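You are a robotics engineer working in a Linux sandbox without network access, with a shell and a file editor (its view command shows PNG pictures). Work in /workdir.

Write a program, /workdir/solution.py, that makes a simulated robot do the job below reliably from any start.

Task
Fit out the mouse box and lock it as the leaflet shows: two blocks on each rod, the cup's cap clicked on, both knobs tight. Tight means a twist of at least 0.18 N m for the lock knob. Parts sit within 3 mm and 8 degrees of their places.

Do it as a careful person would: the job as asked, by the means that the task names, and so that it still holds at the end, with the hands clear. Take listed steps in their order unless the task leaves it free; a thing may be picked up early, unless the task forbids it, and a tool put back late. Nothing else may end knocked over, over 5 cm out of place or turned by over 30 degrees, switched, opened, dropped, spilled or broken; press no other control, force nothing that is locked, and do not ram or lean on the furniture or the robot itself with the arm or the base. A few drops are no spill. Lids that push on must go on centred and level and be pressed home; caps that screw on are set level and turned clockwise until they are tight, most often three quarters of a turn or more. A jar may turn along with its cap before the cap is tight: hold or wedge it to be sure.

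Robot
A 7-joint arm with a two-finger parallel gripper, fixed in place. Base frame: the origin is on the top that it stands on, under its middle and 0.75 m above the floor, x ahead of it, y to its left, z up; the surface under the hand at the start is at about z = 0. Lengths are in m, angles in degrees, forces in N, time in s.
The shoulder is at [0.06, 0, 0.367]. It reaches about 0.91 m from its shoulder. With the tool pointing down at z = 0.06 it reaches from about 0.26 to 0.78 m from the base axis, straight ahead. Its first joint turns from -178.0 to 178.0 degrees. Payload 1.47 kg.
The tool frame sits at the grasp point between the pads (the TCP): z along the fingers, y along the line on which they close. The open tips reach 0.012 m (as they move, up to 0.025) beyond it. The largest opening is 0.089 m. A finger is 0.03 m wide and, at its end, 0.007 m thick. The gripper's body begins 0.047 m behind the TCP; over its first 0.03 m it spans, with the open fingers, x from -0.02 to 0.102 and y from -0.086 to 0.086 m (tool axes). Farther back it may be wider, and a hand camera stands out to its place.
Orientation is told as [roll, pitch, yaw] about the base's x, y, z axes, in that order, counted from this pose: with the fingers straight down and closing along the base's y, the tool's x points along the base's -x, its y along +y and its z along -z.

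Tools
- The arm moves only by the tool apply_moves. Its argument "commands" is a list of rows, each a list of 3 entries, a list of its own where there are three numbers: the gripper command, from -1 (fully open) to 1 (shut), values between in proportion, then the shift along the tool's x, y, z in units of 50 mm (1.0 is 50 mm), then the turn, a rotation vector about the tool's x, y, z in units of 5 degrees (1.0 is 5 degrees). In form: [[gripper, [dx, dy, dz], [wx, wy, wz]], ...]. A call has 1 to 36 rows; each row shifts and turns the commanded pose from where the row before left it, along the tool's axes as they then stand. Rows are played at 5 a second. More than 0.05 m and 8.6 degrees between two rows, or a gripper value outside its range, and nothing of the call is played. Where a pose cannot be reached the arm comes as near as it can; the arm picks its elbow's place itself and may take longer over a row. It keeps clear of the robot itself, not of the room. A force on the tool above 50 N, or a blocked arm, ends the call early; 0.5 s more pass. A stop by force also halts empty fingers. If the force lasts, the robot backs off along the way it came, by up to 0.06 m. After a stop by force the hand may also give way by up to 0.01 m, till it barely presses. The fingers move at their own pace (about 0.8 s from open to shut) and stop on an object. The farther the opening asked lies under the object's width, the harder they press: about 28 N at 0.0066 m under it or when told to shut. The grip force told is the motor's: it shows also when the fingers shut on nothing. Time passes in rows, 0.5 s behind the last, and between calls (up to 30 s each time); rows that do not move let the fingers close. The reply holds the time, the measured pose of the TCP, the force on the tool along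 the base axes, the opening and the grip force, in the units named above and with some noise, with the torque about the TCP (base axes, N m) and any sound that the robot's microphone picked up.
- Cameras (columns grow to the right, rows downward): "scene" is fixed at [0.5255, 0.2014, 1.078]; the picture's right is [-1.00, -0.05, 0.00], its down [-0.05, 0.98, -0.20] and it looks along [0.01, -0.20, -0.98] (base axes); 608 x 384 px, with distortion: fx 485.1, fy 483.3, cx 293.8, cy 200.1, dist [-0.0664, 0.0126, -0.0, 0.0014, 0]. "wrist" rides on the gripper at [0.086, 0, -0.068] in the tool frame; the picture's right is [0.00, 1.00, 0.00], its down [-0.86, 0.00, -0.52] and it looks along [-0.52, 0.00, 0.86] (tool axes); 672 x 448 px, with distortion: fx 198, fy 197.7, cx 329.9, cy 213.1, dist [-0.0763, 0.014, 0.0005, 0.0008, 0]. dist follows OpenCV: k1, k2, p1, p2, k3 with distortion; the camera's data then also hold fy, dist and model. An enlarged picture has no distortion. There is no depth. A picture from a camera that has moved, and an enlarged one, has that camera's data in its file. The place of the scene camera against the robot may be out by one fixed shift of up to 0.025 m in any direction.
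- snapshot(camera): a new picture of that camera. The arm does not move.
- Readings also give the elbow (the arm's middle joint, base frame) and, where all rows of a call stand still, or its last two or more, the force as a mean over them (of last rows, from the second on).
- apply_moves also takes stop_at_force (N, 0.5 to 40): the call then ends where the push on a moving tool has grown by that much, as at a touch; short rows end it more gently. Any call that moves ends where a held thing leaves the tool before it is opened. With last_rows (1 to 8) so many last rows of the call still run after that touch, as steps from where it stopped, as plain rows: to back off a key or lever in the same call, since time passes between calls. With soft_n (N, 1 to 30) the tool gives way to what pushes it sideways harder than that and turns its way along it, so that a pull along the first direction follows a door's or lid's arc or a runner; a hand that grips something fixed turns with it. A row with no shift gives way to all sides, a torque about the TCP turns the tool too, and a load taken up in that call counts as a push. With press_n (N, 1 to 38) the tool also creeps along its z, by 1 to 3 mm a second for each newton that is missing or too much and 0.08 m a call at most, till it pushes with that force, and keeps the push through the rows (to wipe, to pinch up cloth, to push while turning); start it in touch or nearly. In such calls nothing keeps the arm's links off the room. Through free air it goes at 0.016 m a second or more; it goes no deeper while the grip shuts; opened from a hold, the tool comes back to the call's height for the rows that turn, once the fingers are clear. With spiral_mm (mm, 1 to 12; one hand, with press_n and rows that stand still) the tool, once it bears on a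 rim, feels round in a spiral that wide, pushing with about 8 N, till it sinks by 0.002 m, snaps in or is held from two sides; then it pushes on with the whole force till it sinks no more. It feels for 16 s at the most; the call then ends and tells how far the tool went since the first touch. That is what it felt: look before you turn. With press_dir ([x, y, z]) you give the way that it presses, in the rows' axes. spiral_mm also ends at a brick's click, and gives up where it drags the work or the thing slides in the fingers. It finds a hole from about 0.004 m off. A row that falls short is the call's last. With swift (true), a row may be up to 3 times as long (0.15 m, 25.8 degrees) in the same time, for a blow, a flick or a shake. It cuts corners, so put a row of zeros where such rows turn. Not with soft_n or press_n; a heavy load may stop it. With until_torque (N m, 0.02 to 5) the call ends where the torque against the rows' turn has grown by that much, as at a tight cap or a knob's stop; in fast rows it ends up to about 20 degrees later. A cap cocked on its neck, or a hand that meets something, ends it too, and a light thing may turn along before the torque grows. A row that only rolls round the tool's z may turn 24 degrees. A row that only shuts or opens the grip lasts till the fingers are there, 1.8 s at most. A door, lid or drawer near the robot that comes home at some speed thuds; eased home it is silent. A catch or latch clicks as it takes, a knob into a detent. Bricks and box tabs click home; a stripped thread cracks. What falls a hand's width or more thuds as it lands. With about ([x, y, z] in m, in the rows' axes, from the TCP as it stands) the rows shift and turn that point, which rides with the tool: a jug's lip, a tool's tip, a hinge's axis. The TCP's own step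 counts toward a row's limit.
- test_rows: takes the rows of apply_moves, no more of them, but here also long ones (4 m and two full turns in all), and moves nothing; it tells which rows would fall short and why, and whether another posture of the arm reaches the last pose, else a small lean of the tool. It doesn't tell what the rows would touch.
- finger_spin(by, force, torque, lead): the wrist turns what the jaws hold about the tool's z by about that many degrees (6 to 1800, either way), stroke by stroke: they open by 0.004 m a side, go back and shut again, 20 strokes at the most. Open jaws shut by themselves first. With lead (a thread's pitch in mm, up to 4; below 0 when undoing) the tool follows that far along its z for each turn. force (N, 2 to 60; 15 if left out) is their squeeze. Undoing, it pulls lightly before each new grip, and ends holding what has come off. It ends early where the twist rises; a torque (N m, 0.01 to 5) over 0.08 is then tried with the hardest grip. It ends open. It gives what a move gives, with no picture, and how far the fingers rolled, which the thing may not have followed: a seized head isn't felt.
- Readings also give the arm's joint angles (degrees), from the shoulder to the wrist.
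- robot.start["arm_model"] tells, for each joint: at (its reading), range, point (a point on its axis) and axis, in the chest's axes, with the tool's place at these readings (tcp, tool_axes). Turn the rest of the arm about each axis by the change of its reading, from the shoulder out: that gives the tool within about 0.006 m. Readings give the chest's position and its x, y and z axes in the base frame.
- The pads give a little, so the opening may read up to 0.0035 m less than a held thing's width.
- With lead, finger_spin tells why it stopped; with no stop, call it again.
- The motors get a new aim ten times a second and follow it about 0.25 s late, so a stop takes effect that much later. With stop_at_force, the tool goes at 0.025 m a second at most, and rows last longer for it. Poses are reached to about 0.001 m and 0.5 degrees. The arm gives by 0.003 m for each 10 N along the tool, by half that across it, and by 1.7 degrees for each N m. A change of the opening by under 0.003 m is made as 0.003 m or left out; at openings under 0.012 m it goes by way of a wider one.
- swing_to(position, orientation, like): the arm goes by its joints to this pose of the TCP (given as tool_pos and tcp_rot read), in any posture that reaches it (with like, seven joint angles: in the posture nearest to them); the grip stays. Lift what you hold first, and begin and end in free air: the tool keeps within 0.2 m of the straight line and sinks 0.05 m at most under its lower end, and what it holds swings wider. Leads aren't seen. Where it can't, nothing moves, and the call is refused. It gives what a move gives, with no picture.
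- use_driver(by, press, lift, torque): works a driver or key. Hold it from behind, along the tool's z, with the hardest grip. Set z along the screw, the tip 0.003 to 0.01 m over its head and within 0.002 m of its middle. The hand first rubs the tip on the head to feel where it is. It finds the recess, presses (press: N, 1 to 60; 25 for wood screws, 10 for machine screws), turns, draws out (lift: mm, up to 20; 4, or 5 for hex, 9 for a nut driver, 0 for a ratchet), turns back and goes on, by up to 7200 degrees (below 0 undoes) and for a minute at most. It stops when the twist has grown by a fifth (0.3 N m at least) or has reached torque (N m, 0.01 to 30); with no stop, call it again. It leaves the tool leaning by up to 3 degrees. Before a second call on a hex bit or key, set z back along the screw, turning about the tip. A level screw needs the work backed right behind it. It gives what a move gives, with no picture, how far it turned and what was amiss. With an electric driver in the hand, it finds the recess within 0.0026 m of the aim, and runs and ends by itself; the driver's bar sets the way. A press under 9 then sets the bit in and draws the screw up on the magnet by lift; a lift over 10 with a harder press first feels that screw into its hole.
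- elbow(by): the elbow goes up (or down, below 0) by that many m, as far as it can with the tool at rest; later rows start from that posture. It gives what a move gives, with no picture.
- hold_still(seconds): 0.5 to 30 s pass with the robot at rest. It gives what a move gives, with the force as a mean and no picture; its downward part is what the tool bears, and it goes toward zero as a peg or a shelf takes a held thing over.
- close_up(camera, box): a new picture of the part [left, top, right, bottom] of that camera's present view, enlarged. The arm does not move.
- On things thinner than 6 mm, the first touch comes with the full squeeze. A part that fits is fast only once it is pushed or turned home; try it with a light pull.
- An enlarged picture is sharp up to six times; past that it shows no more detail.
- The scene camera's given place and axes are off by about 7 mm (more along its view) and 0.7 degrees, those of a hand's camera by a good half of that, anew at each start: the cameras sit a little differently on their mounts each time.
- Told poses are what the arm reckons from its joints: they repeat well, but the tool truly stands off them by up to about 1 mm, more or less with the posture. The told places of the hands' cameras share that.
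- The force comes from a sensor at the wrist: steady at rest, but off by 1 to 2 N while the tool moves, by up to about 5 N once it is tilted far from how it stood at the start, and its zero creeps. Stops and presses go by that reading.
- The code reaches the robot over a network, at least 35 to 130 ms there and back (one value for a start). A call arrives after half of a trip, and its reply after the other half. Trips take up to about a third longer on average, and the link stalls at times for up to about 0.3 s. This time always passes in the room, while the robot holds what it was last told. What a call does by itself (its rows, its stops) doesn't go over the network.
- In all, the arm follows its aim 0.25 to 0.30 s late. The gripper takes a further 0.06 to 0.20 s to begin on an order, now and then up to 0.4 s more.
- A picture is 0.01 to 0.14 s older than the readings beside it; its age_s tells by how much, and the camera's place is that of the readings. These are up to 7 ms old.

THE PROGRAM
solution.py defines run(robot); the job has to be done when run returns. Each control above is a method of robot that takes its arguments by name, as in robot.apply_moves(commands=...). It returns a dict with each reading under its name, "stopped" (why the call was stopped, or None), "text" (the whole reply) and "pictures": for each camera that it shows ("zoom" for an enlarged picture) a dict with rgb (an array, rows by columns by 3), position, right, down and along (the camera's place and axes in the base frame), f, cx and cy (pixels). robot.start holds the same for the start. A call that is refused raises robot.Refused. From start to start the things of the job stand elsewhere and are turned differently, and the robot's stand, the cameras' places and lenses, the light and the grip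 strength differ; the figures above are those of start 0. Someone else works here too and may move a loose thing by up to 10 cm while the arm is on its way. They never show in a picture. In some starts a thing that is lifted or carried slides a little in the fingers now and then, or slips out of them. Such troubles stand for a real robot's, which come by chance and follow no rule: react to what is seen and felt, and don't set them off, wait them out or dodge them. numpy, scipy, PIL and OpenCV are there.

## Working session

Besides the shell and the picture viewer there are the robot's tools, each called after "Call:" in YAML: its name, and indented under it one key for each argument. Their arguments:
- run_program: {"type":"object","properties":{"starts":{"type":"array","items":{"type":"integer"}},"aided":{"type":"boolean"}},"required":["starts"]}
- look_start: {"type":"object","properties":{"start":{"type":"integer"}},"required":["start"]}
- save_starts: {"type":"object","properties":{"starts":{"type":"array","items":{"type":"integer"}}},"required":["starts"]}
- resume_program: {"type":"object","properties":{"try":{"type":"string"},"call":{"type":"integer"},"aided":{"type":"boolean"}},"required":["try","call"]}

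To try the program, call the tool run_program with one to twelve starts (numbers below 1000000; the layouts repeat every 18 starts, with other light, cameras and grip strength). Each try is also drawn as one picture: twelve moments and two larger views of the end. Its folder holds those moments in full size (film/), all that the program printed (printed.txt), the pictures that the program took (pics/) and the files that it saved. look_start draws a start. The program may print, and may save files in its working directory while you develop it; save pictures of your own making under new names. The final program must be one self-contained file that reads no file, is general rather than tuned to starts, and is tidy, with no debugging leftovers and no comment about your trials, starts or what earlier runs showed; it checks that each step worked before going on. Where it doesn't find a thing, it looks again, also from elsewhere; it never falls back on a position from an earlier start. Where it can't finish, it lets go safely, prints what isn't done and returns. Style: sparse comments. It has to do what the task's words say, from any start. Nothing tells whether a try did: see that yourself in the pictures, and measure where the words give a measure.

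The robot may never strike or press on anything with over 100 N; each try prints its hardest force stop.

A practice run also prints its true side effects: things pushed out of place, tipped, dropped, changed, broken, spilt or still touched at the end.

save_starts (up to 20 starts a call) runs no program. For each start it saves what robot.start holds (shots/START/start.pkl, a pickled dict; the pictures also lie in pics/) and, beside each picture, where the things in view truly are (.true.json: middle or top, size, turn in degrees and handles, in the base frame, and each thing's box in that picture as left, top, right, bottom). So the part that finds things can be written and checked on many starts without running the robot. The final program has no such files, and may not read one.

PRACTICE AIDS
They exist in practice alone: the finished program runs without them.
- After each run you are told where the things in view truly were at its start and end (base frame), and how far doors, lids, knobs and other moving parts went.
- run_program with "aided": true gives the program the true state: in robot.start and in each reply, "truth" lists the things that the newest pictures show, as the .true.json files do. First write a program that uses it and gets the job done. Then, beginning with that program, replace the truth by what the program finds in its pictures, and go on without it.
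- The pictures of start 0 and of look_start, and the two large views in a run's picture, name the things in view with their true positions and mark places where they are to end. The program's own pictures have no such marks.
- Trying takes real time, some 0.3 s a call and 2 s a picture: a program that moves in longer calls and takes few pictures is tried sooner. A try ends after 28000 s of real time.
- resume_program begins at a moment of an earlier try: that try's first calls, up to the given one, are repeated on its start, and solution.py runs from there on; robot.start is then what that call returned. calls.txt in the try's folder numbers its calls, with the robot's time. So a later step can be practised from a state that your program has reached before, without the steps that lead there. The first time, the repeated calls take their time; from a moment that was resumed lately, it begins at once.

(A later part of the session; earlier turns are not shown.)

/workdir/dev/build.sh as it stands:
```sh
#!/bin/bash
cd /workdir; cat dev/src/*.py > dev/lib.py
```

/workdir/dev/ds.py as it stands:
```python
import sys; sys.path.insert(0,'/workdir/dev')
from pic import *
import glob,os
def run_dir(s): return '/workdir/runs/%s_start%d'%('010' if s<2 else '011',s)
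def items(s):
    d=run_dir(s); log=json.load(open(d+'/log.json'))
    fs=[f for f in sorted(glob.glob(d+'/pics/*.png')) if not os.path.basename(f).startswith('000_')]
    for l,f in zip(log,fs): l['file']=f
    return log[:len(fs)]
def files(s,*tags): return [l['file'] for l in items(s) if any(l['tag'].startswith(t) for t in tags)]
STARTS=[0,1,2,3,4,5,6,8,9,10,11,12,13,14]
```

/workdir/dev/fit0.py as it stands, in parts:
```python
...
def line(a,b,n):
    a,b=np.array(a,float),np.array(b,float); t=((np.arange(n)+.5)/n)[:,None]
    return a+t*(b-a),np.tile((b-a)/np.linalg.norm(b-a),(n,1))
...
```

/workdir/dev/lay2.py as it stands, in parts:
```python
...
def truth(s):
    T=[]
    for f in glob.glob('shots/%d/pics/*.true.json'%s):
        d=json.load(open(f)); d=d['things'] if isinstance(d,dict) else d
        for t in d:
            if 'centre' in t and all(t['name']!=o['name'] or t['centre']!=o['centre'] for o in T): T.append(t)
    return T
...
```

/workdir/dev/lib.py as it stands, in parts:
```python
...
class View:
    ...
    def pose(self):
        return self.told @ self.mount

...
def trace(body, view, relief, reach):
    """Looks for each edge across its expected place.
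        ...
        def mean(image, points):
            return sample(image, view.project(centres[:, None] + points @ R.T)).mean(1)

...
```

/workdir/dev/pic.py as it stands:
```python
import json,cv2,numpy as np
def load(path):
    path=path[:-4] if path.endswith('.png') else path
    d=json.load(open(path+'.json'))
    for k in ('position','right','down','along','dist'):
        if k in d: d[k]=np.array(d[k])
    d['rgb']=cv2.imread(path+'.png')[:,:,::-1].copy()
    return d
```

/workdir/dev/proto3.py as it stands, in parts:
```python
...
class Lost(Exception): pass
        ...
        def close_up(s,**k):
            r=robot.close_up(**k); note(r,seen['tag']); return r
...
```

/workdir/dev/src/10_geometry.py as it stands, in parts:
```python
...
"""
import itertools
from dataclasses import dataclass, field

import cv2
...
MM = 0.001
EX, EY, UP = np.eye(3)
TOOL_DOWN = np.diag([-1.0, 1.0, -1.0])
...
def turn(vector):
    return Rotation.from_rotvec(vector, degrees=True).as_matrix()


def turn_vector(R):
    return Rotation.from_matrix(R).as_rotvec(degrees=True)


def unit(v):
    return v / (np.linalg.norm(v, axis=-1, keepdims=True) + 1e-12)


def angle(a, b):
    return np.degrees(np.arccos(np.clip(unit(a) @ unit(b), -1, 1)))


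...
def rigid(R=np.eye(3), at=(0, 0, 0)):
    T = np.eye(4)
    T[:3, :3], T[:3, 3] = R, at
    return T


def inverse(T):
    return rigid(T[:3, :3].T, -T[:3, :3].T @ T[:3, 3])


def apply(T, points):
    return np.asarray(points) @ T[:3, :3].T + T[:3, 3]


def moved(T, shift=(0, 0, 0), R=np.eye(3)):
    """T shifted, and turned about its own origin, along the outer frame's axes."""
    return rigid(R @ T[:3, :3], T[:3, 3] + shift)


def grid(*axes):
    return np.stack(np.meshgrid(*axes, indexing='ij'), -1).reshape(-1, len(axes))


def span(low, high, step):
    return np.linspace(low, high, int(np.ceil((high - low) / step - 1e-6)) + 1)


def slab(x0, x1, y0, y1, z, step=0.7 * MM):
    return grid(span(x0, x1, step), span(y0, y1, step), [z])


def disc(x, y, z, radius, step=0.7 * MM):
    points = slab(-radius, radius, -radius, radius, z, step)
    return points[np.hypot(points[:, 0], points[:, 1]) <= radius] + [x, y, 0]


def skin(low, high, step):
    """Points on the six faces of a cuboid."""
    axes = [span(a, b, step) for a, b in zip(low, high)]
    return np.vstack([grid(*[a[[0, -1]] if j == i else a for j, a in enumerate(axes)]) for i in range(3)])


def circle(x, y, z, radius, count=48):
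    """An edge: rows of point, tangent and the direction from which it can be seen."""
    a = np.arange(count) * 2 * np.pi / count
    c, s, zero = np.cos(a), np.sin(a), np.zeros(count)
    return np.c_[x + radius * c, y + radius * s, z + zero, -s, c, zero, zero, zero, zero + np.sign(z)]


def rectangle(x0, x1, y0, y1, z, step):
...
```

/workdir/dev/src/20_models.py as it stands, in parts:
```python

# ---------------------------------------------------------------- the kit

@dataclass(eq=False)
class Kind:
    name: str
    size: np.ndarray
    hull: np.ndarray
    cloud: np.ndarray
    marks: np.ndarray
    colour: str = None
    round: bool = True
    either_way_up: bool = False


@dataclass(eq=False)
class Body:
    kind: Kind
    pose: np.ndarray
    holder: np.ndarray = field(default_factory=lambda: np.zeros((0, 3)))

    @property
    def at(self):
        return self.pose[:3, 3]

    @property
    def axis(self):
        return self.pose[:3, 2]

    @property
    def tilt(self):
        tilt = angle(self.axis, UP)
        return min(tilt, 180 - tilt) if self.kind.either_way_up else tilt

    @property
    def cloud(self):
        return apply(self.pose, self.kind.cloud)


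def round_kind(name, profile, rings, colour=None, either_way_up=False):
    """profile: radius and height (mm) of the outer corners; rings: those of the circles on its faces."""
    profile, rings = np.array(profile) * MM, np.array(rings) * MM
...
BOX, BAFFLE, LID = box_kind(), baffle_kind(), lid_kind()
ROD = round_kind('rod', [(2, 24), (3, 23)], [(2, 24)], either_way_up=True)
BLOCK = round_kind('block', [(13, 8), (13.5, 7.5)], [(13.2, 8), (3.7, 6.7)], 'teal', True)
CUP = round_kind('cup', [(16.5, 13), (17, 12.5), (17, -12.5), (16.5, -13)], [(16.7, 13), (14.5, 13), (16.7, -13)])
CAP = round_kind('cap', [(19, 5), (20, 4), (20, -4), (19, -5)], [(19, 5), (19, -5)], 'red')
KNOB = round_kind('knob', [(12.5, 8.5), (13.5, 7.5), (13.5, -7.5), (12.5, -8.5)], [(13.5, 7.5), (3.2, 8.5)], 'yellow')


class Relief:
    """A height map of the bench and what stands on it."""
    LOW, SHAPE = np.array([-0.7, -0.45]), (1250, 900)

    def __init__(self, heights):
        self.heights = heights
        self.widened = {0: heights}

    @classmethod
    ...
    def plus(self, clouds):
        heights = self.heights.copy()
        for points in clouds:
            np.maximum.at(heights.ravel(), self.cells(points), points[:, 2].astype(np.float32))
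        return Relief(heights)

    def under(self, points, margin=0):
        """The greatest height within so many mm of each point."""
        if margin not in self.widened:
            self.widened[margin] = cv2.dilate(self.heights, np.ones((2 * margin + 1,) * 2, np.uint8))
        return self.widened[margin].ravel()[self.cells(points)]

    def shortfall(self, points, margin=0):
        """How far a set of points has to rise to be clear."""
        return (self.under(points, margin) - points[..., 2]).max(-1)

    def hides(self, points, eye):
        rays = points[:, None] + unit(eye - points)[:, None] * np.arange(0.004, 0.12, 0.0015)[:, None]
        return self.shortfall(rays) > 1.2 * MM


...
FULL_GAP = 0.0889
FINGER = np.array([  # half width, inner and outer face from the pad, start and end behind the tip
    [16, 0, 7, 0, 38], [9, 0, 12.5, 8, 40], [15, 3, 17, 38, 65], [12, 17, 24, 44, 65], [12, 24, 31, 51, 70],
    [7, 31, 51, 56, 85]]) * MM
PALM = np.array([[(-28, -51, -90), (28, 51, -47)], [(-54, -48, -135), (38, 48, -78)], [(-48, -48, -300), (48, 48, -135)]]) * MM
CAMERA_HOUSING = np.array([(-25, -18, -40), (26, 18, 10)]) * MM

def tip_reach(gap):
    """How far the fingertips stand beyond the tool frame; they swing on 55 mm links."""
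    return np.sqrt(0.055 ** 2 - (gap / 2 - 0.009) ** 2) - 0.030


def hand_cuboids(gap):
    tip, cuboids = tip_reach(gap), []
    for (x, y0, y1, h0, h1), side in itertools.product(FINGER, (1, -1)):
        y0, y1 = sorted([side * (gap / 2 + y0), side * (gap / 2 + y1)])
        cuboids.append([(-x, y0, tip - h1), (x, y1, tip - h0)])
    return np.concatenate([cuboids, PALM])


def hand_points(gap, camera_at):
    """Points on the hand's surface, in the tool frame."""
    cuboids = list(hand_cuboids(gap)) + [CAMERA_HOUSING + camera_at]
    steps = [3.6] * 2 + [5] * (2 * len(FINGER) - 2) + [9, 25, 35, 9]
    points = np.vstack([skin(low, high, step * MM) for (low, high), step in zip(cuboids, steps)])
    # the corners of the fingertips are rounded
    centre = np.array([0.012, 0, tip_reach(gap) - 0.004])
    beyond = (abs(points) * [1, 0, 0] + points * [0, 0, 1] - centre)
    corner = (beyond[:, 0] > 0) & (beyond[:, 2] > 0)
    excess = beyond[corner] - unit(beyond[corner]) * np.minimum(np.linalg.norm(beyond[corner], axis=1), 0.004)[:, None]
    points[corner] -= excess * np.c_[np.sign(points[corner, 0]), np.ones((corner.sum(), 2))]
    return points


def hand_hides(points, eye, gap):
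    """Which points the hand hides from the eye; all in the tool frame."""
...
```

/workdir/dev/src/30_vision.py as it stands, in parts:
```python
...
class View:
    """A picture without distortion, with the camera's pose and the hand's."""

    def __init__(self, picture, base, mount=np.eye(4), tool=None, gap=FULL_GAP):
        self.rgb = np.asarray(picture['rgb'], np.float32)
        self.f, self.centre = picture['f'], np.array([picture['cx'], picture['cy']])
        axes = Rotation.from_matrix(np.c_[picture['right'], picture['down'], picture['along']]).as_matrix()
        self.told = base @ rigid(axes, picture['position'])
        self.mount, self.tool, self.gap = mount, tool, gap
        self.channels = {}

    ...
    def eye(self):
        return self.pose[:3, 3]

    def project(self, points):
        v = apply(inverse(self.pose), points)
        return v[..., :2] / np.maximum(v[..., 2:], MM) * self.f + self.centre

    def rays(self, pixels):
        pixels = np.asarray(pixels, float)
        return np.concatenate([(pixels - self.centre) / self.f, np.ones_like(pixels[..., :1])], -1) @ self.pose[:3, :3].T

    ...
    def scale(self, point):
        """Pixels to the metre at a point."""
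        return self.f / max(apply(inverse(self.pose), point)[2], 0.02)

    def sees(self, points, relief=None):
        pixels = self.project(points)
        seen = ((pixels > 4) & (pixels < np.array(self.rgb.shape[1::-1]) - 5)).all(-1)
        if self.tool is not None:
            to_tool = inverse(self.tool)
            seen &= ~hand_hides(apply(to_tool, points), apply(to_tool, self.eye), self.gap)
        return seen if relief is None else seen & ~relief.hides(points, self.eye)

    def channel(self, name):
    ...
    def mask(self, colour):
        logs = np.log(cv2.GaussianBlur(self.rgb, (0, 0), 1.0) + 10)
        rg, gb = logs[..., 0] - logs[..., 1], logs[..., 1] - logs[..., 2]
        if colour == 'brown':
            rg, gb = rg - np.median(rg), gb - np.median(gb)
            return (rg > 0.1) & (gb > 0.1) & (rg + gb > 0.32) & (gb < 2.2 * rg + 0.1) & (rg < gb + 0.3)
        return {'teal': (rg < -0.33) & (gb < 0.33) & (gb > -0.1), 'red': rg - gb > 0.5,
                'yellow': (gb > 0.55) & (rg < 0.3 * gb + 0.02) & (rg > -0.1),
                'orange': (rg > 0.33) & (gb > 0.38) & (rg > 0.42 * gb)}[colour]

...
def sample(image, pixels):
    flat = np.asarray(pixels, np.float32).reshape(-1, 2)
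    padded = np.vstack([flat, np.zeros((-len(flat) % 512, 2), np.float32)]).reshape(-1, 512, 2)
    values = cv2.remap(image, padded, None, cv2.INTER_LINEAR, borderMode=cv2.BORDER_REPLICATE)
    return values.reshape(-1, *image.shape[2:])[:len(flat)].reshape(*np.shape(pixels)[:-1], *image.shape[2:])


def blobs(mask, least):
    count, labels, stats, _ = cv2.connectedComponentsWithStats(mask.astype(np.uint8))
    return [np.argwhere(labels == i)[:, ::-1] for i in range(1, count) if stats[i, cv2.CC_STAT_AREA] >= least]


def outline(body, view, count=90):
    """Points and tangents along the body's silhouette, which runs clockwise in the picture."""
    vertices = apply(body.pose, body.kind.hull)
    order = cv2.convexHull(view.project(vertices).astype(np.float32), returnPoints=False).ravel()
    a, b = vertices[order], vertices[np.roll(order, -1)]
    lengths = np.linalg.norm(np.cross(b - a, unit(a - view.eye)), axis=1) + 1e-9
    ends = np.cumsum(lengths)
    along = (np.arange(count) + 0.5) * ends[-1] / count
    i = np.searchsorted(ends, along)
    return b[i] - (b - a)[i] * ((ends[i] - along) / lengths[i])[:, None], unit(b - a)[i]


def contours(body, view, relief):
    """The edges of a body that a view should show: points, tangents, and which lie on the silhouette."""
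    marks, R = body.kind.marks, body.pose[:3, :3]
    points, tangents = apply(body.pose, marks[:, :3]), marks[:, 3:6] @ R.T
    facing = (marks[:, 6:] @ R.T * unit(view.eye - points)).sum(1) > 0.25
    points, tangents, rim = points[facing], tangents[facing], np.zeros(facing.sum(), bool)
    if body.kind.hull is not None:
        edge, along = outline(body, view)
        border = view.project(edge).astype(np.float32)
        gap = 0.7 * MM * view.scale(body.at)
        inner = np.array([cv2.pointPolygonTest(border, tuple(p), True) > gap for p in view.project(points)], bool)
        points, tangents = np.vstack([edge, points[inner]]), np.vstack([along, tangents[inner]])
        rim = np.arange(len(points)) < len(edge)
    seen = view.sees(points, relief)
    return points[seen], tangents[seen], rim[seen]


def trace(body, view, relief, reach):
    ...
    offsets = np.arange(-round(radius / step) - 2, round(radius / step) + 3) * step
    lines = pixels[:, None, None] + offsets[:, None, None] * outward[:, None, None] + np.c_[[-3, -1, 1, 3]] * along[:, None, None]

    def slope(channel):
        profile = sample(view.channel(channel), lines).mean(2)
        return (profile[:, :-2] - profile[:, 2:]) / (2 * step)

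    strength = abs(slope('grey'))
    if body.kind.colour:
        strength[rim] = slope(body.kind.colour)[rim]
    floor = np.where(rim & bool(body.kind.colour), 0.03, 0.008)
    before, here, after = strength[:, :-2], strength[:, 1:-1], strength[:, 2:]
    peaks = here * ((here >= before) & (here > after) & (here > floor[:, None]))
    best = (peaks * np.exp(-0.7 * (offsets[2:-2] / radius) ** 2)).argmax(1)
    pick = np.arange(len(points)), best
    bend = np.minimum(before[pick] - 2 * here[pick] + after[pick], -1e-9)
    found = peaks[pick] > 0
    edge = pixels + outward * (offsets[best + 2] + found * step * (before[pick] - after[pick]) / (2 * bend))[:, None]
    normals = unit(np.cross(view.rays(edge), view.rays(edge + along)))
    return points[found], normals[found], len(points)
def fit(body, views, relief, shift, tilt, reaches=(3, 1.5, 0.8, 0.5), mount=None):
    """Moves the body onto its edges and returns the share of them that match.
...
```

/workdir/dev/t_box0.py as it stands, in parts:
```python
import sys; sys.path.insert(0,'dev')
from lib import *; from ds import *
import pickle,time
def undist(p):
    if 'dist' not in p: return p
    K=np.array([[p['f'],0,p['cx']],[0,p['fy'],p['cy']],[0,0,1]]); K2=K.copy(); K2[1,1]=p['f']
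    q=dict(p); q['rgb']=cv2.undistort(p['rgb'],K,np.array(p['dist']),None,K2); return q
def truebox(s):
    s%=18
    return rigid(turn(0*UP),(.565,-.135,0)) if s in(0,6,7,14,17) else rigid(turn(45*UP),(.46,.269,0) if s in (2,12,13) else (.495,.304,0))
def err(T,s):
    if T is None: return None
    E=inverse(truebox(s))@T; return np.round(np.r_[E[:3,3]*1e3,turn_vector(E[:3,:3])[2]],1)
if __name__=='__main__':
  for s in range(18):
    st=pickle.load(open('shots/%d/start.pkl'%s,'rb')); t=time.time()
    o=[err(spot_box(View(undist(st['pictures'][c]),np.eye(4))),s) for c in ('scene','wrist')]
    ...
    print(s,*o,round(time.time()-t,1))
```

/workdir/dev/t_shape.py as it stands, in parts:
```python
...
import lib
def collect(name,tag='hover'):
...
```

```bash
cd /workdir; cat > dev/t_shape3.py <<'E'
from t_shape2 import *
from scipy.optimize import minimize
def score(kind,D):
    S=[];E=[]
    for v,b,rel,t in D:
        b2=Body(kind,b.pose.copy()); fit(b2,[v],None,(3,3,.1),(.2,.2,2),(2,.8,.5))
        P,N,n=trace(b2,v,None,1.0*MM); m=(N*(P-v.eye)).sum(1); S.append(np.exp(-(m/.0003)**2).sum()/n); E.append((b2.at-b.at)@v.tool[:3,:3]*1e3)
    return np.mean(S),np.median(E,0)
D=collect('bait block')[::5]
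f=lambda x:round_kind('block',[(x[0]-.5,8),(x[0],7.5)],[(x[1],x[2]),(x[3],x[4])],'teal',True)
r=minimize(lambda x:-score(f(x),D)[0],[14,14,7.6,3.7,6.7],method='Powell',options=dict(xtol=.05,ftol=.01,maxfev=90,direc=np.eye(5)*.2)); print(r.x,score(f(r.x),D))
D=collect('lock knob')[::2]
f=lambda x:round_kind('knob',[(x[0]-1,x[1]),(x[0],x[1]-1),(x[0],x[2]),(10,-8.5)],[(x[0],x[3]),(x[4],x[5])],'yellow')
r=minimize(lambda x:-score(f(x),D)[0],[13.9,8,-6.5,7,3.2,7.5],method='Powell',options=dict(xtol=.05,ftol=.01,maxfev=160,direc=np.eye(6)*.3)); print(r.x,score(f(r.x),D))
print(score(CUP,collect('lure cup')),score(CAP,collect('vented cap')))
E
time python dev/t_shape3.py; python - <<'E'
import sys; sys.path.insert(0,'/workdir/dev')
from ds import *
fs=files(6,'placed lock knob','down lock knob','above lock knob','down vented','above vented','above lure','above bait block')
ims=[cv2.resize(cv2.imread(f),(504,336)) for f in fs[-9:]]
print([l['tag'] for l in items(6) if l['file'] in fs[-9:]])
cv2.imwrite('/workdir/dev/out/a.png',(255*(np.vstack([np.hstack(ims[i:i+3]) for i in (0,3,6)])/255.)**.7).astype(np.uint8))
E
```

```text
[14.06 14.23  7.88  3.77  6.53] (np.float64(0.9204738239846622), array([-0.95,  1.04, -0.01]))
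[14.18  8.36 -3.59  7.58  3.28  7.67] (np.float64(0.886707913066184), array([-1.07,  0.74, -0.  ]))
(np.float64(0.6878167750200862), array([-0.56,  0.77, -0.01])) (np.float64(0.8172846298673979), array([-0.77,  0.39, -0.01]))
['above lure cup', 'above vented cap', 'down vented cap', 'above lock knob', 'down lock knob', 'placed lock knob', 'above lock knob', 'down lock knob', 'placed lock knob']
real	0m22.593s
user	0m25.987s
sys	0m0.536s
```

View /workdir/dev/out/a.png

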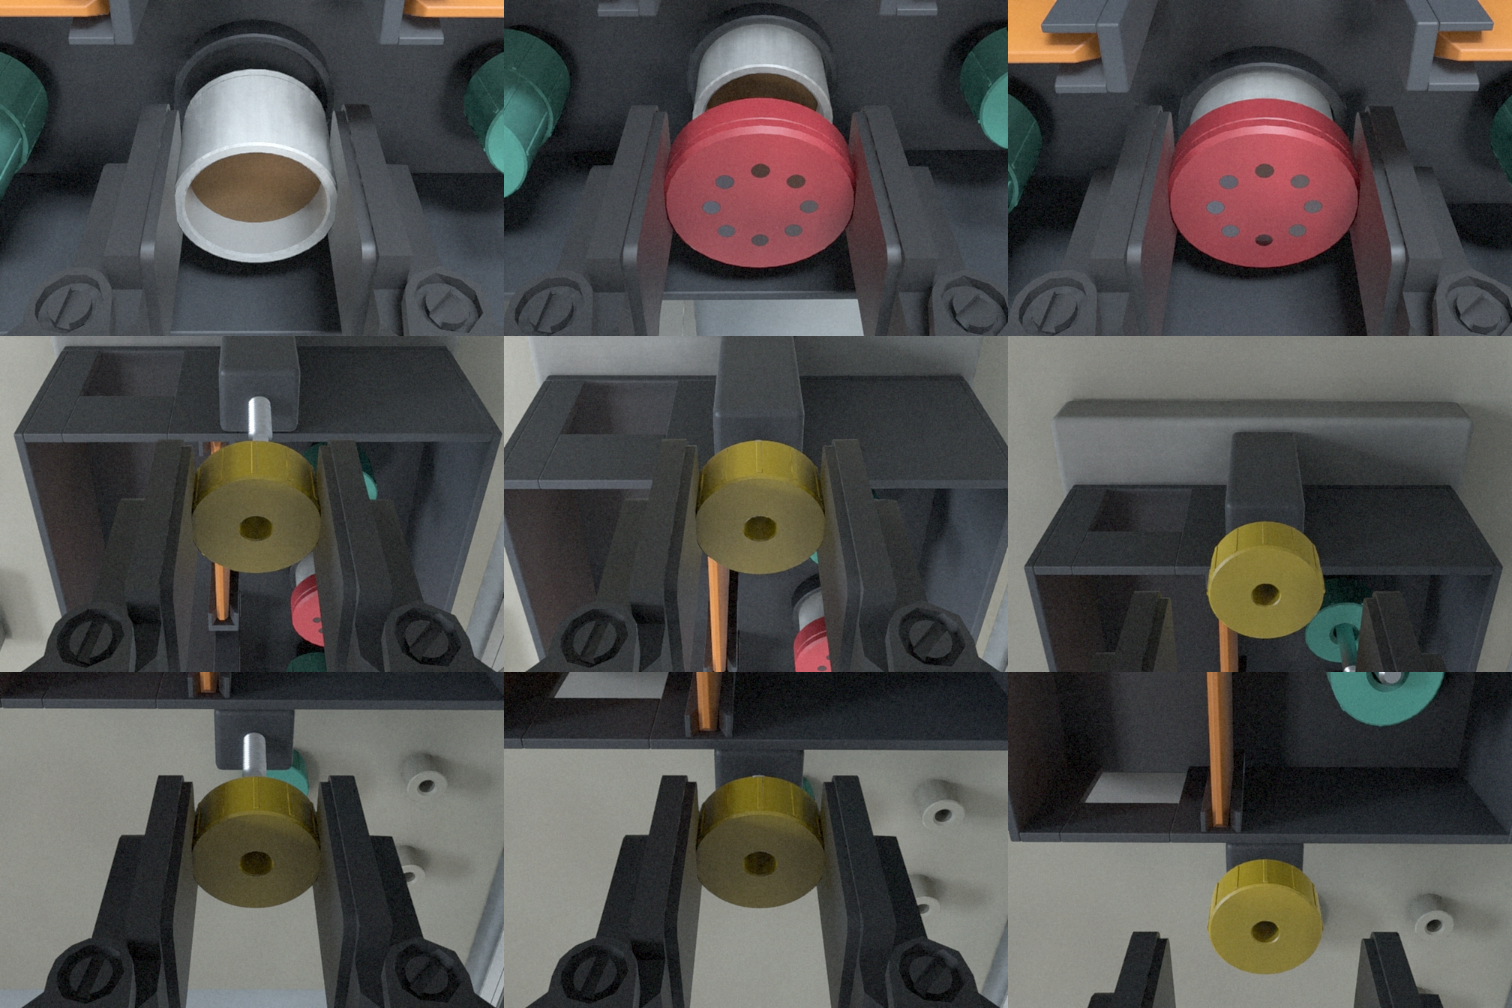

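```bash
cd /workdir; python - <<'E'
p='dev/src/20_models.py'; s=open(p).read()
a=s.index("ROD = round_kind"); b=s.index('class Relief')
s=s[:a]+'''ROD = round_kind('rod', [(2, 24), (3, 23)], [(2, 24)], either_way_up=True)
BLOCK = round_kind('block', [(13.5, 8), (14.05, 7.5)], [(14.05, 7.7), (3.75, 6.6)], 'teal', True)
CUP = round_kind('cup', [(16.6, 13), (17.1, 12.5), (17.1, -12.5), (16.6, -13)], [(17, 12.7), (14.4, 13.2), (17, -12.7)])
CAP = round_kind('cap', [(19, 5), (20, 4), (20, -4), (19, -5)], [(19, 5), (19, -5)], 'red')
KNOB = round_kind('knob', [(13.2, 8.4), (14.15, 7.4), (14.15, -3.6), (10, -8.5)], [(14.15, 7.5), (3.25, 7.7), (3.25, -8.5)], 'yellow')


'''+s[b:]
open(p,'w').write(s)
E
dev/build.sh; python - <<'E'
import sys; sys.path.insert(0,'/workdir/dev')
from ds import *
fs=[f for s in STARTS for f in files(s,'lost2 bait rod')]+files(3,'hover bait rod')[:1]+files(9,'placed bait rod')[-1:]+files(5,'above bait rod')[:1]
print(fs)
ims=[cv2.imread(f) for f in fs[:6]]
cv2.imwrite('/workdir/dev/out/a.png',(255*(np.vstack([np.hstack([cv2.resize(i,(672,448)) for i in ims[i:i+3]]) for i in (0,3)])/255.)**.7).astype(np.uint8))
E
```

```text
['/workdir/runs/011_start5/pics/100_zoom.png', '/workdir/runs/011_start9/pics/092_zoom.png', '/workdir/runs/011_start3/pics/077_zoom.png', '/workdir/runs/011_start9/pics/115_zoom.png', '/workdir/runs/011_start5/pics/074_zoom.png']Traceback (most recent call last):
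  File "<stdin>", line 6, in <module>
    return _nx.concatenate(arrs, 0, dtype=dtype, casting=casting)
           ~~~~~~~~~~~~~~~^^^^^^^^^^^^^^^^^^^^^^^^^^^^^^^^^^^^^^^
ValueError: all the input array dimensions except for the concatenation axis must match exactly, but along dimension 1, the array at index 0 has size 2016 and the array at index 1 has size 1344
```

```bash
cd /workdir; python - <<'E'
import sys; sys.path.insert(0,'/workdir/dev')
from ds import *
fs=[f for s in STARTS for f in files(s,'lost2 bait rod')]+files(3,'hover bait rod')[:1]+files(9,'placed bait rod')[-1:]+files(5,'above bait rod')[:1]+files(6,'placed bait rod')[:1]
ims=[cv2.imread(f) for f in fs[:6]]
cv2.imwrite('/workdir/dev/out/a.png',(255*(np.vstack([np.hstack([cv2.resize(i,(672,448)) for i in ims[i:i+3]]) for i in (0,3)])/255.)**.7).astype(np.uint8))
E
```

```text
(no output)
```

View /workdir/dev/out/a.png

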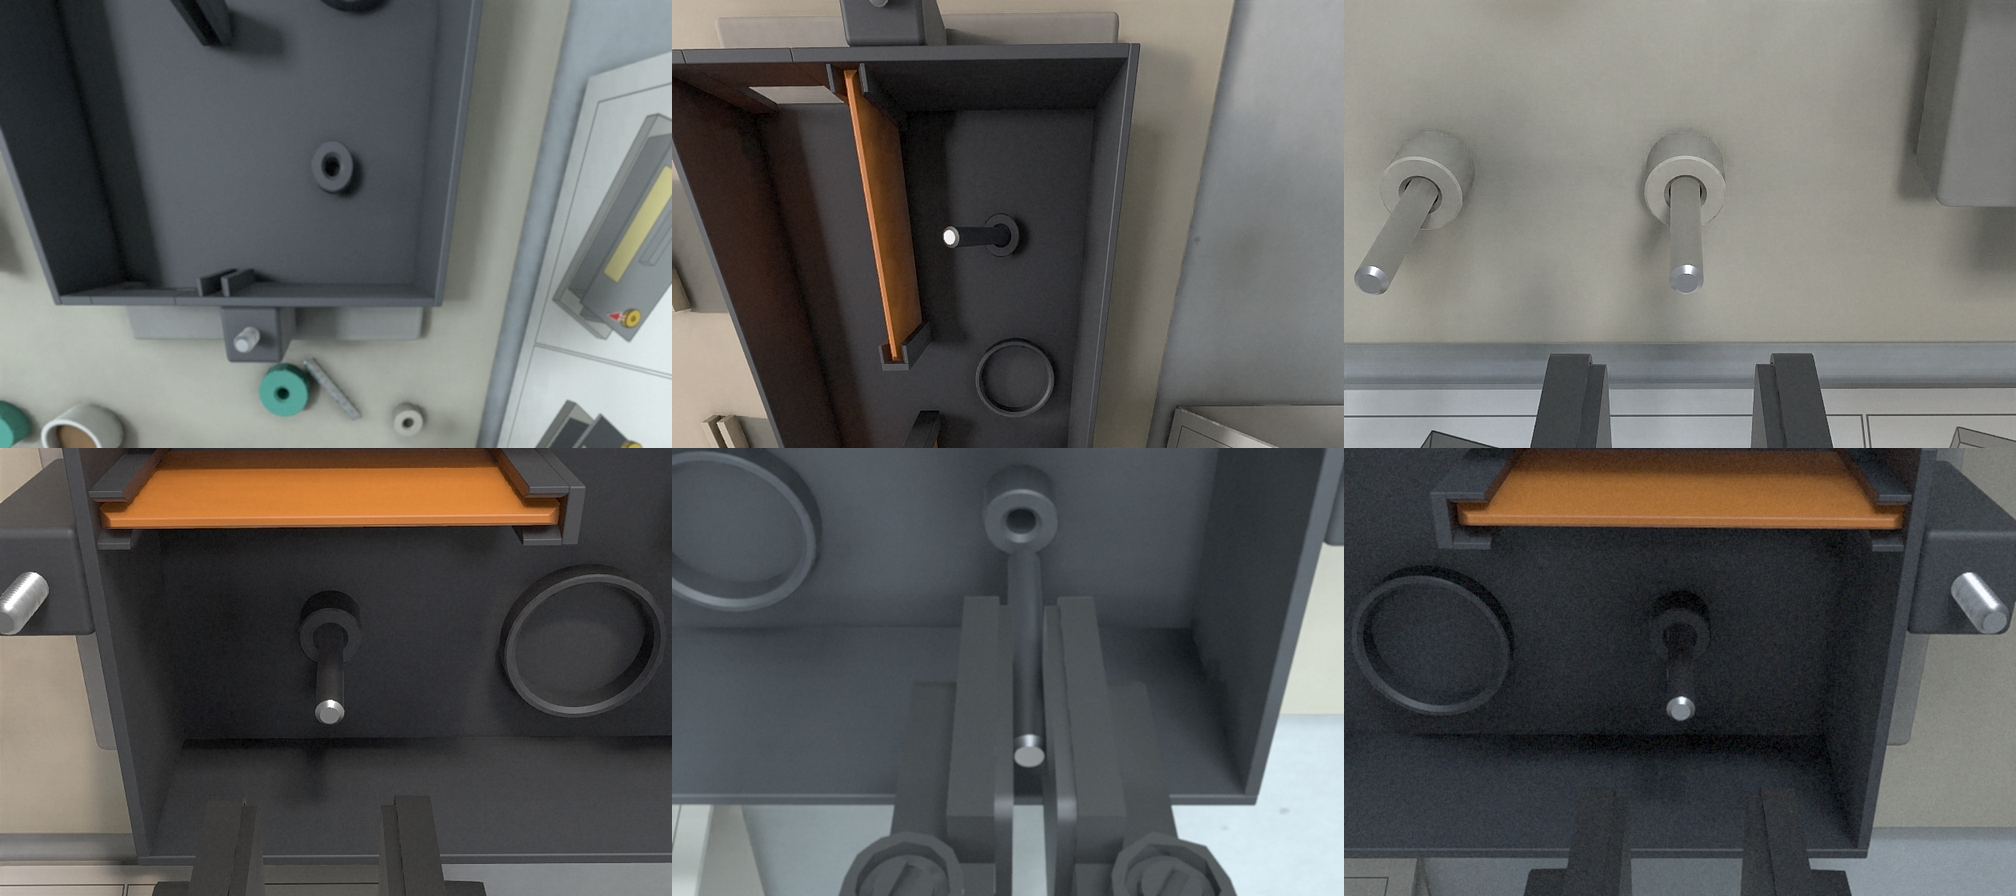

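```bash
cd /workdir; python - <<'E'
import pickle,numpy as np
np.set_printoptions(precision=4,suppress=True)
st=pickle.load(open('shots/0/start.pkl','rb')); m=st['arm_model']; print([k for k in st]); print(m)
print({k:(v if k!='rgb' else v.shape) for k,v in st['pictures']['wrist'].items()})
E
grep -h "joint angles" -m2 runs/011_start6/printed.txt | head -3; head -c 600 runs/011_start6/calls.txt; cat dev/e1.py | head -40
```

```text
['stopped', 'text', 'clock', 'tool_pos', 'tcp_rot', 'contact_force', 'torque', 'finger_gap', 'finger_force', 'joint angles', 'elbow', 'chest position', 'chest axes', 'pictures', 'arm_model']
{'at': [-15.24, -8.26, -21.57, 122.59, -3.34, 65.19, 144.97], 'range': [[-175.0, 175.0], [-116.0, 118.0], [-175.0, 175.0], [-3.0, 181.0], [-175.0, 175.0], [-95.0, 178.0], [-175.0, 175.0]], 'point': [[0.06, 0.0, 0.0], [0.06, 0.0, 0.0], [0.0194, 0.0111, 0.29], [0.0609, -0.0203, 0.297], [0.3388, -0.2219, 0.2232], [0.3388, -0.2219, 0.2232], [0.4009, -0.2656, 0.1261]], 'axis': [[0.0, 0.0, 1.0], [0.2629, 0.9648, 0.0], [-0.1385, 0.0378, 0.9896], [0.5956, 0.8016, 0.0528], [0.7413, -0.5231, -0.4205], [0.5766, 0.8171, 0.0], [-0.0007, 0.0005, -1.0]], 'slides': [False, False, False, False, False, False, False], 'tcp': [0.4007, -0.2656, -0.0237], 'tool_axes': [[-1.0, 0.0031, 0.0008], [0.0031, 1.0, 0.0005], [-0.0007, 0.0005, -1.0]]}
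{'position': array([ 0.315 , -0.2657,  0.4117]), 'right': array([0.0048, 1.    , 0.0007]), 'down': array([ 0.8559, -0.0043,  0.5172]), 'along': array([ 0.5172, -0.0018, -0.8559]), 'f': 198.0, 'cx': 329.9, 'cy': 213.1, 'fy': 197.7, 'dist': array([-0.0763,  0.014 ,  0.0005,  0.0008,  0.    ]), 'model': 'radial', 'age_s': 0.018, 'rgb': (448, 672, 3)}
1 0.8 s apply_moves
2 3.9 s apply_moves
3 6.9 s apply_moves
4 7.8 s elbow
5 7.8 s snapshot
6 9.0 s apply_moves
7 10.1 s hold_still
8 10.1 s close_up
9 13.1 s apply_moves
10 14.1 s hold_still
11 14.2 s close_up
12 15.7 s apply_moves
13 16.8 s hold_still
14 16.8 s close_up
15 19.8 s apply_moves
16 22.8 s apply_moves
17 23.8 s hold_still
18 23.9 s close_up
19 25.3 s apply_moves
20 26.3 s hold_still
21 26.4 s close_up
22 28.3 s apply_moves
23 28.4 s snapshot
24 30.3 s apply_moves
25 30.4 s snapshot
26 33.3 s apply_moves
27 34.5 s apply_moves
28 34.5 s close_up
29 37.3 s apply_moves
30 38.5 s applyimport json
def run(robot):
    a=Arm(robot); a.show=lambda t:None
    f=open('log.txt','w')
    def P(*x): print(*x,file=f,flush=True)
    sc=robot.start['pictures']['scene']
    a.go([.42,-.1,.45],[0,0,90]); a.go([.45,0,.45],[0,0,180])
    # test_rows map of the stand
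    def test(pts):
        p,R=a.p,a.R; rows=[]
        for q,Q in pts:
            w=Rot.from_matrix(R.T@Q).as_rotvec()
            rows.append([0.1,(R.T@(np.array(q)-p)/.05).tolist(),(np.degrees(w)/5).tolist()]); p,R=np.array(q),Q
        return robot.test_rows(commands=rows)
    r=test([([.3,0,.2],a.R),([.3,0,.04],a.R)]); P(r)
    r=test([([.3,0,.2],a.R),([.3,0,.04],a.R),([.12,0,.04],a.R)]); P(r)
    for lean in (0,20):
      for az in (-60,-30,0,20,35,45,55,70,90):
        R=rot([0,0,180+az])@rv([0,-lean,0]); d=np.array([np.cos(np.radians(az)),np.sin(np.radians(az)),0])
        r=test([(d*.4+[0,0,.3],R),(d*.4+[0,0,.034],R)]+[(d*s+[0,0,.034],R) for s in np.arange(.32,.12,-.01)])
        P(lean,az,r['text'][:330])
    c=np.array(sc['position'])+np.array(sc['along'])*.45
    def shot(tag):
        a.still(.6)
        p,R=a.pose(); X=p-R[:,2]*.04; v=np.array([sc['right'],sc['down'],sc['along']])@(X-np.array(sc['position']))
        u=sc['f']*v[:2]/v[2]+[sc['cx'],sc['cy']]
        robot.close_up(camera='scene',box=[int(u[0]-150),int(u[1]-95),int(u[0]+150),int(u[1]+95)])
        P(tag,json.dumps({k:a.last[k] for k in ('tool_pos','tcp_rot','finger_gap','joint angles')}))
    R=rot([0,0,180])@rv([0,90,0])
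    a.go([.55,.05,.55],rot([0,0,180])@rv([0,45,0])); a.go(c+[.05,0,0],R)
    for g in (.089,.04,.016,0):
        a.grip(g); shot('top')
    a.go(a.p,R@rv([0,0,90])); shot('side')
    a.grip(.089); shot('side')
```

```bash
cd /workdir; python - <<'E'
p='dev/src/10_geometry.py'; s=open(p).read()
s=s.replace("import itertools\nfrom dataclasses import dataclass, field\n","import functools\nimport itertools\nfrom dataclasses import dataclass\n")
s=s.replace('''def angle(a, b):
    return np.degrees(np.arccos(np.clip(unit(a) @ unit(b), -1, 1)))
''','''def dot(a, b):
    return (a * b).sum(-1)


def across(v, direction):
    """The part of v that is square to a unit direction."""
    return v - dot(v, direction)[..., None] * direction


def angle(a, b):
    return np.degrees(np.arccos(np.clip(dot(unit(a), unit(b)), -1, 1)))


def apart(a, b):
    """The distance between points as seen from above."""
    return np.linalg.norm(np.subtract(a, b)[..., :2], axis=-1)
''')
s=s.replace('''def grid(*axes):''','''def line(start, goal, step, degrees=7):
    """Poses from start (left out) to goal in even steps."""
    shift, by = goal[:3, 3] - start[:3, 3], turn_vector(goal[:3, :3] @ start[:3, :3].T)
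    count = max(1, int(np.ceil(max(np.linalg.norm(shift) / step, np.linalg.norm(by) / degrees))))
    return [moved(start, shift * t, turn(by * t)) for t in np.arange(1, count + 1) / count]


def grid(*axes):''')
open(p,'w').write(s)

p='dev/src/20_models.py'; s=open(p).read()
b=s.index('class Relief')
s='''
# ---------------------------------------------------------------- the kit

BOARD, BOARD_TOP = (-0.35, 0.35, -0.125, 0.215), 0.005
FLOOR, RIM = 0.031, 0.081
SLOT_X, SLOT_Y = 0.0648, 0.012
SOCKET_X, SOCKET_Y, SOCKET_TOP = 0.065, -0.030, 0.043
RING_Y = -0.035
STUD_X, STUD_TOP = 0.120, 0.097
LABEL = (-0.075, 0.075, 0.0215, 0.064)
HANDLE = (-0.035, -0.0065, 0.002), (0.035, 0.0065, 0.022)


@dataclass
class Pinch:
    """Two opposite faces to grip. In its frame the fingers close along y, on a patch of x and z."""
    frame: np.ndarray
    width: float
    patch: tuple
    bite: float
    pitches: range
    lowest: float = -1.0


@dataclass(eq=False)
class Kind:
    """hull gives the silhouette, marks the other edges, sketch a few edges for searching, core the coloured points."""
    name: str
    size: np.ndarray
    cloud: np.ndarray
    hull: np.ndarray = None
    marks: np.ndarray = None
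    sketch: np.ndarray = None
    core: np.ndarray = None
    colour: str = None
    pinches: tuple = ()
    round: bool = False
    either_way_up: bool = False

    @functools.cached_property
    def symmetries(self):
        spins = range(0, 360, 10 if self.round else 180 if self.either_way_up else 360)
        flips = (0, 180) if self.either_way_up else (0,)
        return np.array([turn(spin * UP) @ turn(flip * EY) for flip in flips for spin in spins])


@dataclass(eq=False)
class Body:
    kind: Kind
    pose: np.ndarray

    @property
    def at(self):
        return self.pose[:3, 3]

    @property
    def axis(self):
        flipped = self.kind.either_way_up and self.pose[2, 2] < 0
        return self.pose[:3, 2] * (-1 if flipped else 1)

    @property
    def top(self):
        return self.at + self.axis * self.kind.size[2] / 2

    @property
    def tilt(self):
        return angle(self.axis, UP)

    @property
    def cloud(self):
        return apply(self.pose, self.kind.cloud)

    @property
    def hull(self):
        return apply(self.pose, self.kind.hull)


def round_kind(name, profile, rings, bite=0, colour=None, either_way_up=False):
    """profile: radius and height (mm) of the outer corners; rings: those of the circles on its faces."""
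    profile, rings = np.array(profile) * MM, np.array(rings) * MM
    if either_way_up:
        profile, rings = np.vstack([profile, profile * [1, -1]]), np.vstack([rings, rings * [1, -1]])
    r, h = abs(profile).max(0)
    wall = profile[profile[:, 0] == r, 1]
    cloud = [circle(0, 0, z, r, int(r * 9000))[:, :3] for z in span(-h, h, 0.7 * MM)] + [disc(0, 0, z, r) for z in (h, -h)]
    hull = np.vstack([circle(0, 0, z, radius)[:, :3] for radius, z in profile])
    marks = np.vstack([circle(0, 0, z, radius, 12 + int(2 * radius / MM)) for radius, z in rings])
    step = (3 * np.pi * r + 2 * np.ptp(wall)) / 36
    near, far = (circle(0, 0, z, r, int(2 * np.pi * r / step))[:, :6] for z in (wall.max(), wall.min()))
    sides = grid([-r, r], [0], span(wall.min(), wall.max(), step), [0], [0], [1])
    sketch = np.pad(np.vstack([near, far[far[:, 1] > 0], sides]), ((0, 0), (0, 1)), constant_values=1)
    if h > 3 * r:  # a slender thing's sides must not run on past its ends
        beyond = h + np.array([4, 8, 12]) * MM
        sketch = np.vstack([sketch, grid([-r, r], [0], np.r_[beyond, -beyond], [0], [0], [1], [-1.5])])
    core = np.vstack([np.eye(3), -np.eye(3)]) * [r, r, h] * 0.7
    pinches = (Pinch(np.eye(3), 2 * r, (0, wall.min(), wall.max()), bite * MM, range(-90, 91, 10) if either_way_up else range(-180, 180, 10)),
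               *(Pinch(turn(s * EX), 2 * h, (0.7 * r, -0.7 * r, 0.7 * r), r, range(1)) for s in (90, -90)))
    return Kind(name, 2 * np.array([r, r, h]), np.vstack(cloud), hull, marks, sketch, core, colour, pinches, True, either_way_up)


def baffle_kind():
    half = np.array([42, 2, 24.5]) * MM
    x, y, z = half
    hull = np.vstack([grid(*zip(-h, h)) for h in half - 0.7 * MM * (1 - np.eye(3))])
    sketch = rectangle(-x, x, -z, z, 1, 7 * MM)[:, [0, 6, 1, 3, 5, 4, 8]]
    core = grid(np.linspace(-0.9 * x, 0.9 * x, 5), [0], [-0.85 * z, 0, 0.85 * z])
    pitches = range(-90, 91, 10)
    pinches = (Pinch(np.eye(3), 2 * y, (x, -z, z), 0.018, pitches), Pinch(turn(90 * UP), 2 * x, (y, -z, z), 0.018, pitches),
               Pinch(turn(90 * EX), 2 * z, (x, -y, y), 0.004, range(-30, 31, 10)))
    return Kind('baffle', 2 * half, skin(-half, half, 0.7 * MM), hull, np.zeros((0, 9)), sketch, core, 'orange', pinches, False, True)


def lid_kind():
    half = np.array([132, 72, 2]) * MM
    (x, y, z), (hx, hy, top) = half, HANDLE[1]
    cloud = np.vstack([skin(-half, half, 0.7 * MM), skin(*HANDLE, 0.7 * MM)])
    marks = np.vstack([rectangle(*LABEL, z, 5 * MM)] + [circle(s * STUD_X, 0, z, 3.8 * MM, 16) for s in (1, -1)])
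    sketch = np.vstack([rectangle(-x, x, -y, y, z, 0.025), rectangle(*LABEL, z, 0.02)])[:, [0, 1, 2, 3, 4, 5, 8]]
    core = grid(np.linspace(-0.07, 0.07, 8), [0.025, 0.061], [z])
    pinches = tuple(Pinch(turn(heading * UP), 2 * long, (short, z, top), 0.012, range(-50, 51, 5), z + 3 * MM)
                    for heading, long, short in ((90, hx, hy), (270, hx, hy), (0, hy, hx), (180, hy, hx)))
    return Kind('lid', 2 * half, cloud, grid(*zip(-half, half)), marks, sketch, core, 'yellow', pinches)


def box_kind():
    clouds = [slab(-0.135, 0.135, -0.075, 0.075, 0.028), slab(-0.11, 0.11, -0.07, 0.07, FLOOR)]
    marks = [rectangle(-0.1097, 0.1097, -0.0698, 0.0698, RIM, 4 * MM), rectangle(-0.1072, 0.1072, -0.0673, 0.0673, RIM, 6 * MM),
             circle(0, RING_Y, 0.0345, 0.0204, 40)]
    clouds += [circle(0, RING_Y, 0.035, r * MM, 200)[:, :3] for r in (18.5, 19.2, 20)]
    for s in (1, -1):
        blocks = [(0.1075, 0.11, -0.07, 0.07), (0, 0.11, 0.0675, 0.07), (0, 0.11, -0.07, -0.0675), (0.11, 0.13, -0.01, 0.01),
                  (0.019, 0.0285, 0.007, 0.0176), (0.101, 0.108, 0.007, 0.0176)]
        clouds += [slab(*block, RIM) * [s, 1, 1] for block in blocks]
        clouds += [disc(s * SOCKET_X, SOCKET_Y, SOCKET_TOP, 0.008)]
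        marks += [circle(s * SOCKET_X, SOCKET_Y, SOCKET_TOP, r, 24) for r in (0.008, 0.0049)]
        marks += [circle(s * STUD_X, 0, STUD_TOP, 0.002, 12), rectangle(s * 0.019, s * 0.022, 0.007, 0.0176, 0.0805, 2 * MM)]
    return Kind('box', np.array([0.27, 0.15, STUD_TOP]), np.vstack(clouds), marks=np.vstack(marks))


BOX, BAFFLE, LID = box_kind(), baffle_kind(), lid_kind()
ROD = round_kind('rod', [(2, 24), (3, 23)], [(2, 24)], 17, either_way_up=True)
BLOCK = round_kind('block', [(13.5, 8), (14.05, 7.5)], [(14.05, 7.7), (3.75, 6.6)], 12, 'teal', True)
CUP = round_kind('cup', [(16.6, 13), (17.1, 12.5), (17.1, -12.5), (16.6, -13)], [(17, 12.7), (14.4, 13.2), (17, -12.7)], 14)
CAP = round_kind('cap', [(19, 5), (20, 4), (20, -4), (19, -5)], [(19, 5), (19, -5)], 7, 'red')
KNOB = round_kind('knob', [(13.2, 8.4), (14.15, 7.4), (14.15, -3.6), (10, -8.5)], [(14.15, 7.5), (3.25, 7.7), (3.25, -8.5)], 10, 'yellow')
STUD = round_kind('stud', [(2, 8), (3, 7), (3, -8)], [(2, 8)])
ROD_HOLDER = round_kind('rod holder', [(8, 7.5), (8.5, 7), (8.5, -7.5)], [(8.3, 7.3), (4.6, 7.5)])
BAFFLE_HOLDER = Kind('baffle holder', np.array([0.06, 0.017, 0.014]), slab(-0.03, 0.03, -0.0085, 0.0085, 0.007))


@dataclass(eq=False)
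class Seat:
    """A place for a part. It goes in over the last `entry` m, onto `guide`, and may stand `proud` till it is driven home."""
    kind: Kind
    pose: np.ndarray
    entry: float = 0.0
    guide: Kind = None
    proud: float = 0.0
    any_heading: bool = False

    @property
    def at(self):
        return self.pose[:3, 3]

    def holds(self, body):
        if body.kind is not self.kind or apart(body.at, self.at) > 3 * MM or not -3 * MM < body.at[2] - self.at[2] < self.proud + 3 * MM:
            return False
        turns = self.pose[:3, :3].T @ body.pose[:3, :3] @ self.kind.symmetries
        return body.tilt < 7 and (self.kind.round or np.linalg.norm(turn_vector(turns), axis=1).min() < 7)


def leaflet():
    """The seats in the box's frame, in the order of the leaflet's steps."""
    def seat(kind, x, y, foot, *more):
        return Seat(kind, rigid(at=(x, y, foot + kind.size[2] / 2)), *more)

    sides = (1, -1)
    return [*(seat(BAFFLE, s * SLOT_X, SLOT_Y, FLOOR, RIM - FLOOR) for s in sides),
            *(seat(ROD, s * SOCKET_X, SOCKET_Y, FLOOR, SOCKET_TOP - FLOOR) for s in sides),
            *(seat(BLOCK, s * SOCKET_X, SOCKET_Y, foot, FLOOR + ROD.size[2] - foot, ROD)
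              for foot in (SOCKET_TOP, SOCKET_TOP + BLOCK.size[2]) for s in sides),
            seat(CUP, 0, RING_Y, FLOOR, 0.005), seat(CAP, 0, RING_Y, 0.0505, 0.007, CUP, 0.003),
            seat(LID, 0, 0, RIM, STUD_TOP - RIM),
            *(seat(KNOB, s * STUD_X, 0, RIM + LID.size[2], 0.012, STUD, 0.006) for s in sides)]


'''+s[b:]
s=s.replace('''    def hides(self, points, eye):''','''    def hit(self, eye, ray, above=0.0):
        """Where a ray first comes down to so far above the relief."""
        points = eye + unit(ray) * np.arange(0.03, 0.8, MM)[:, None]
        return points[np.argmax(self.under(points) + above >= points[:, 2])]

    def hides(self, points, eye):''')
s=s.replace('''def hand_points(gap, camera_at):
    """Points on the hand's surface, in the tool frame."""
    cuboids = list(hand_cuboids(gap)) + [CAMERA_HOUSING + camera_at]
    steps = [3.6] * 2 + [5] * (2 * len(FINGER) - 2) + [9, 25, 35, 9]
    points = np.vstack([skin(low, high, step * MM) for (low, high), step in zip(cuboids, steps)])
''','''@functools.cache
def hand_points(gap):
    """Points on the hand's surface in the tool frame, from the fingertips back."""
    cuboids = [*hand_cuboids(gap), CAMERA_HOUSING]
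    steps = [3.6] * 2 + [5] * (2 * len(FINGER) - 2) + [9, 25, 35, 9]
    points = np.vstack([skin(low, high, step * MM) for (low, high), step in zip(cuboids, steps)])
    points = points[np.argsort(-points[:, 2], kind='stable')]
''')
s=s.replace("CAMERA_HOUSING = np.array([(-25, -18, -40), (26, 18, 10)]) * MM","CAMERA_HOUSING = np.array([(61, -18, -108), (112, 18, -58)]) * MM")
open(p,'w').write(s)

p='dev/src/30_vision.py'; s=open(p).read()
s=s.replace('''tool=None, gap=FULL_GAP):''','''tool=None, gap=FULL_GAP, held=None):''').replace("self.mount, self.tool, self.gap = mount, tool, gap","self.mount, self.tool, self.gap, self.held = mount, tool, gap, held")
s=s.replace('''    def sees(self, points, relief=None):
        pixels = self.project(points)
        seen = ((pixels > 4) & (pixels < np.array(self.rgb.shape[1::-1]) - 5)).all(-1)
        if self.tool is not None:
            to_tool = inverse(self.tool)
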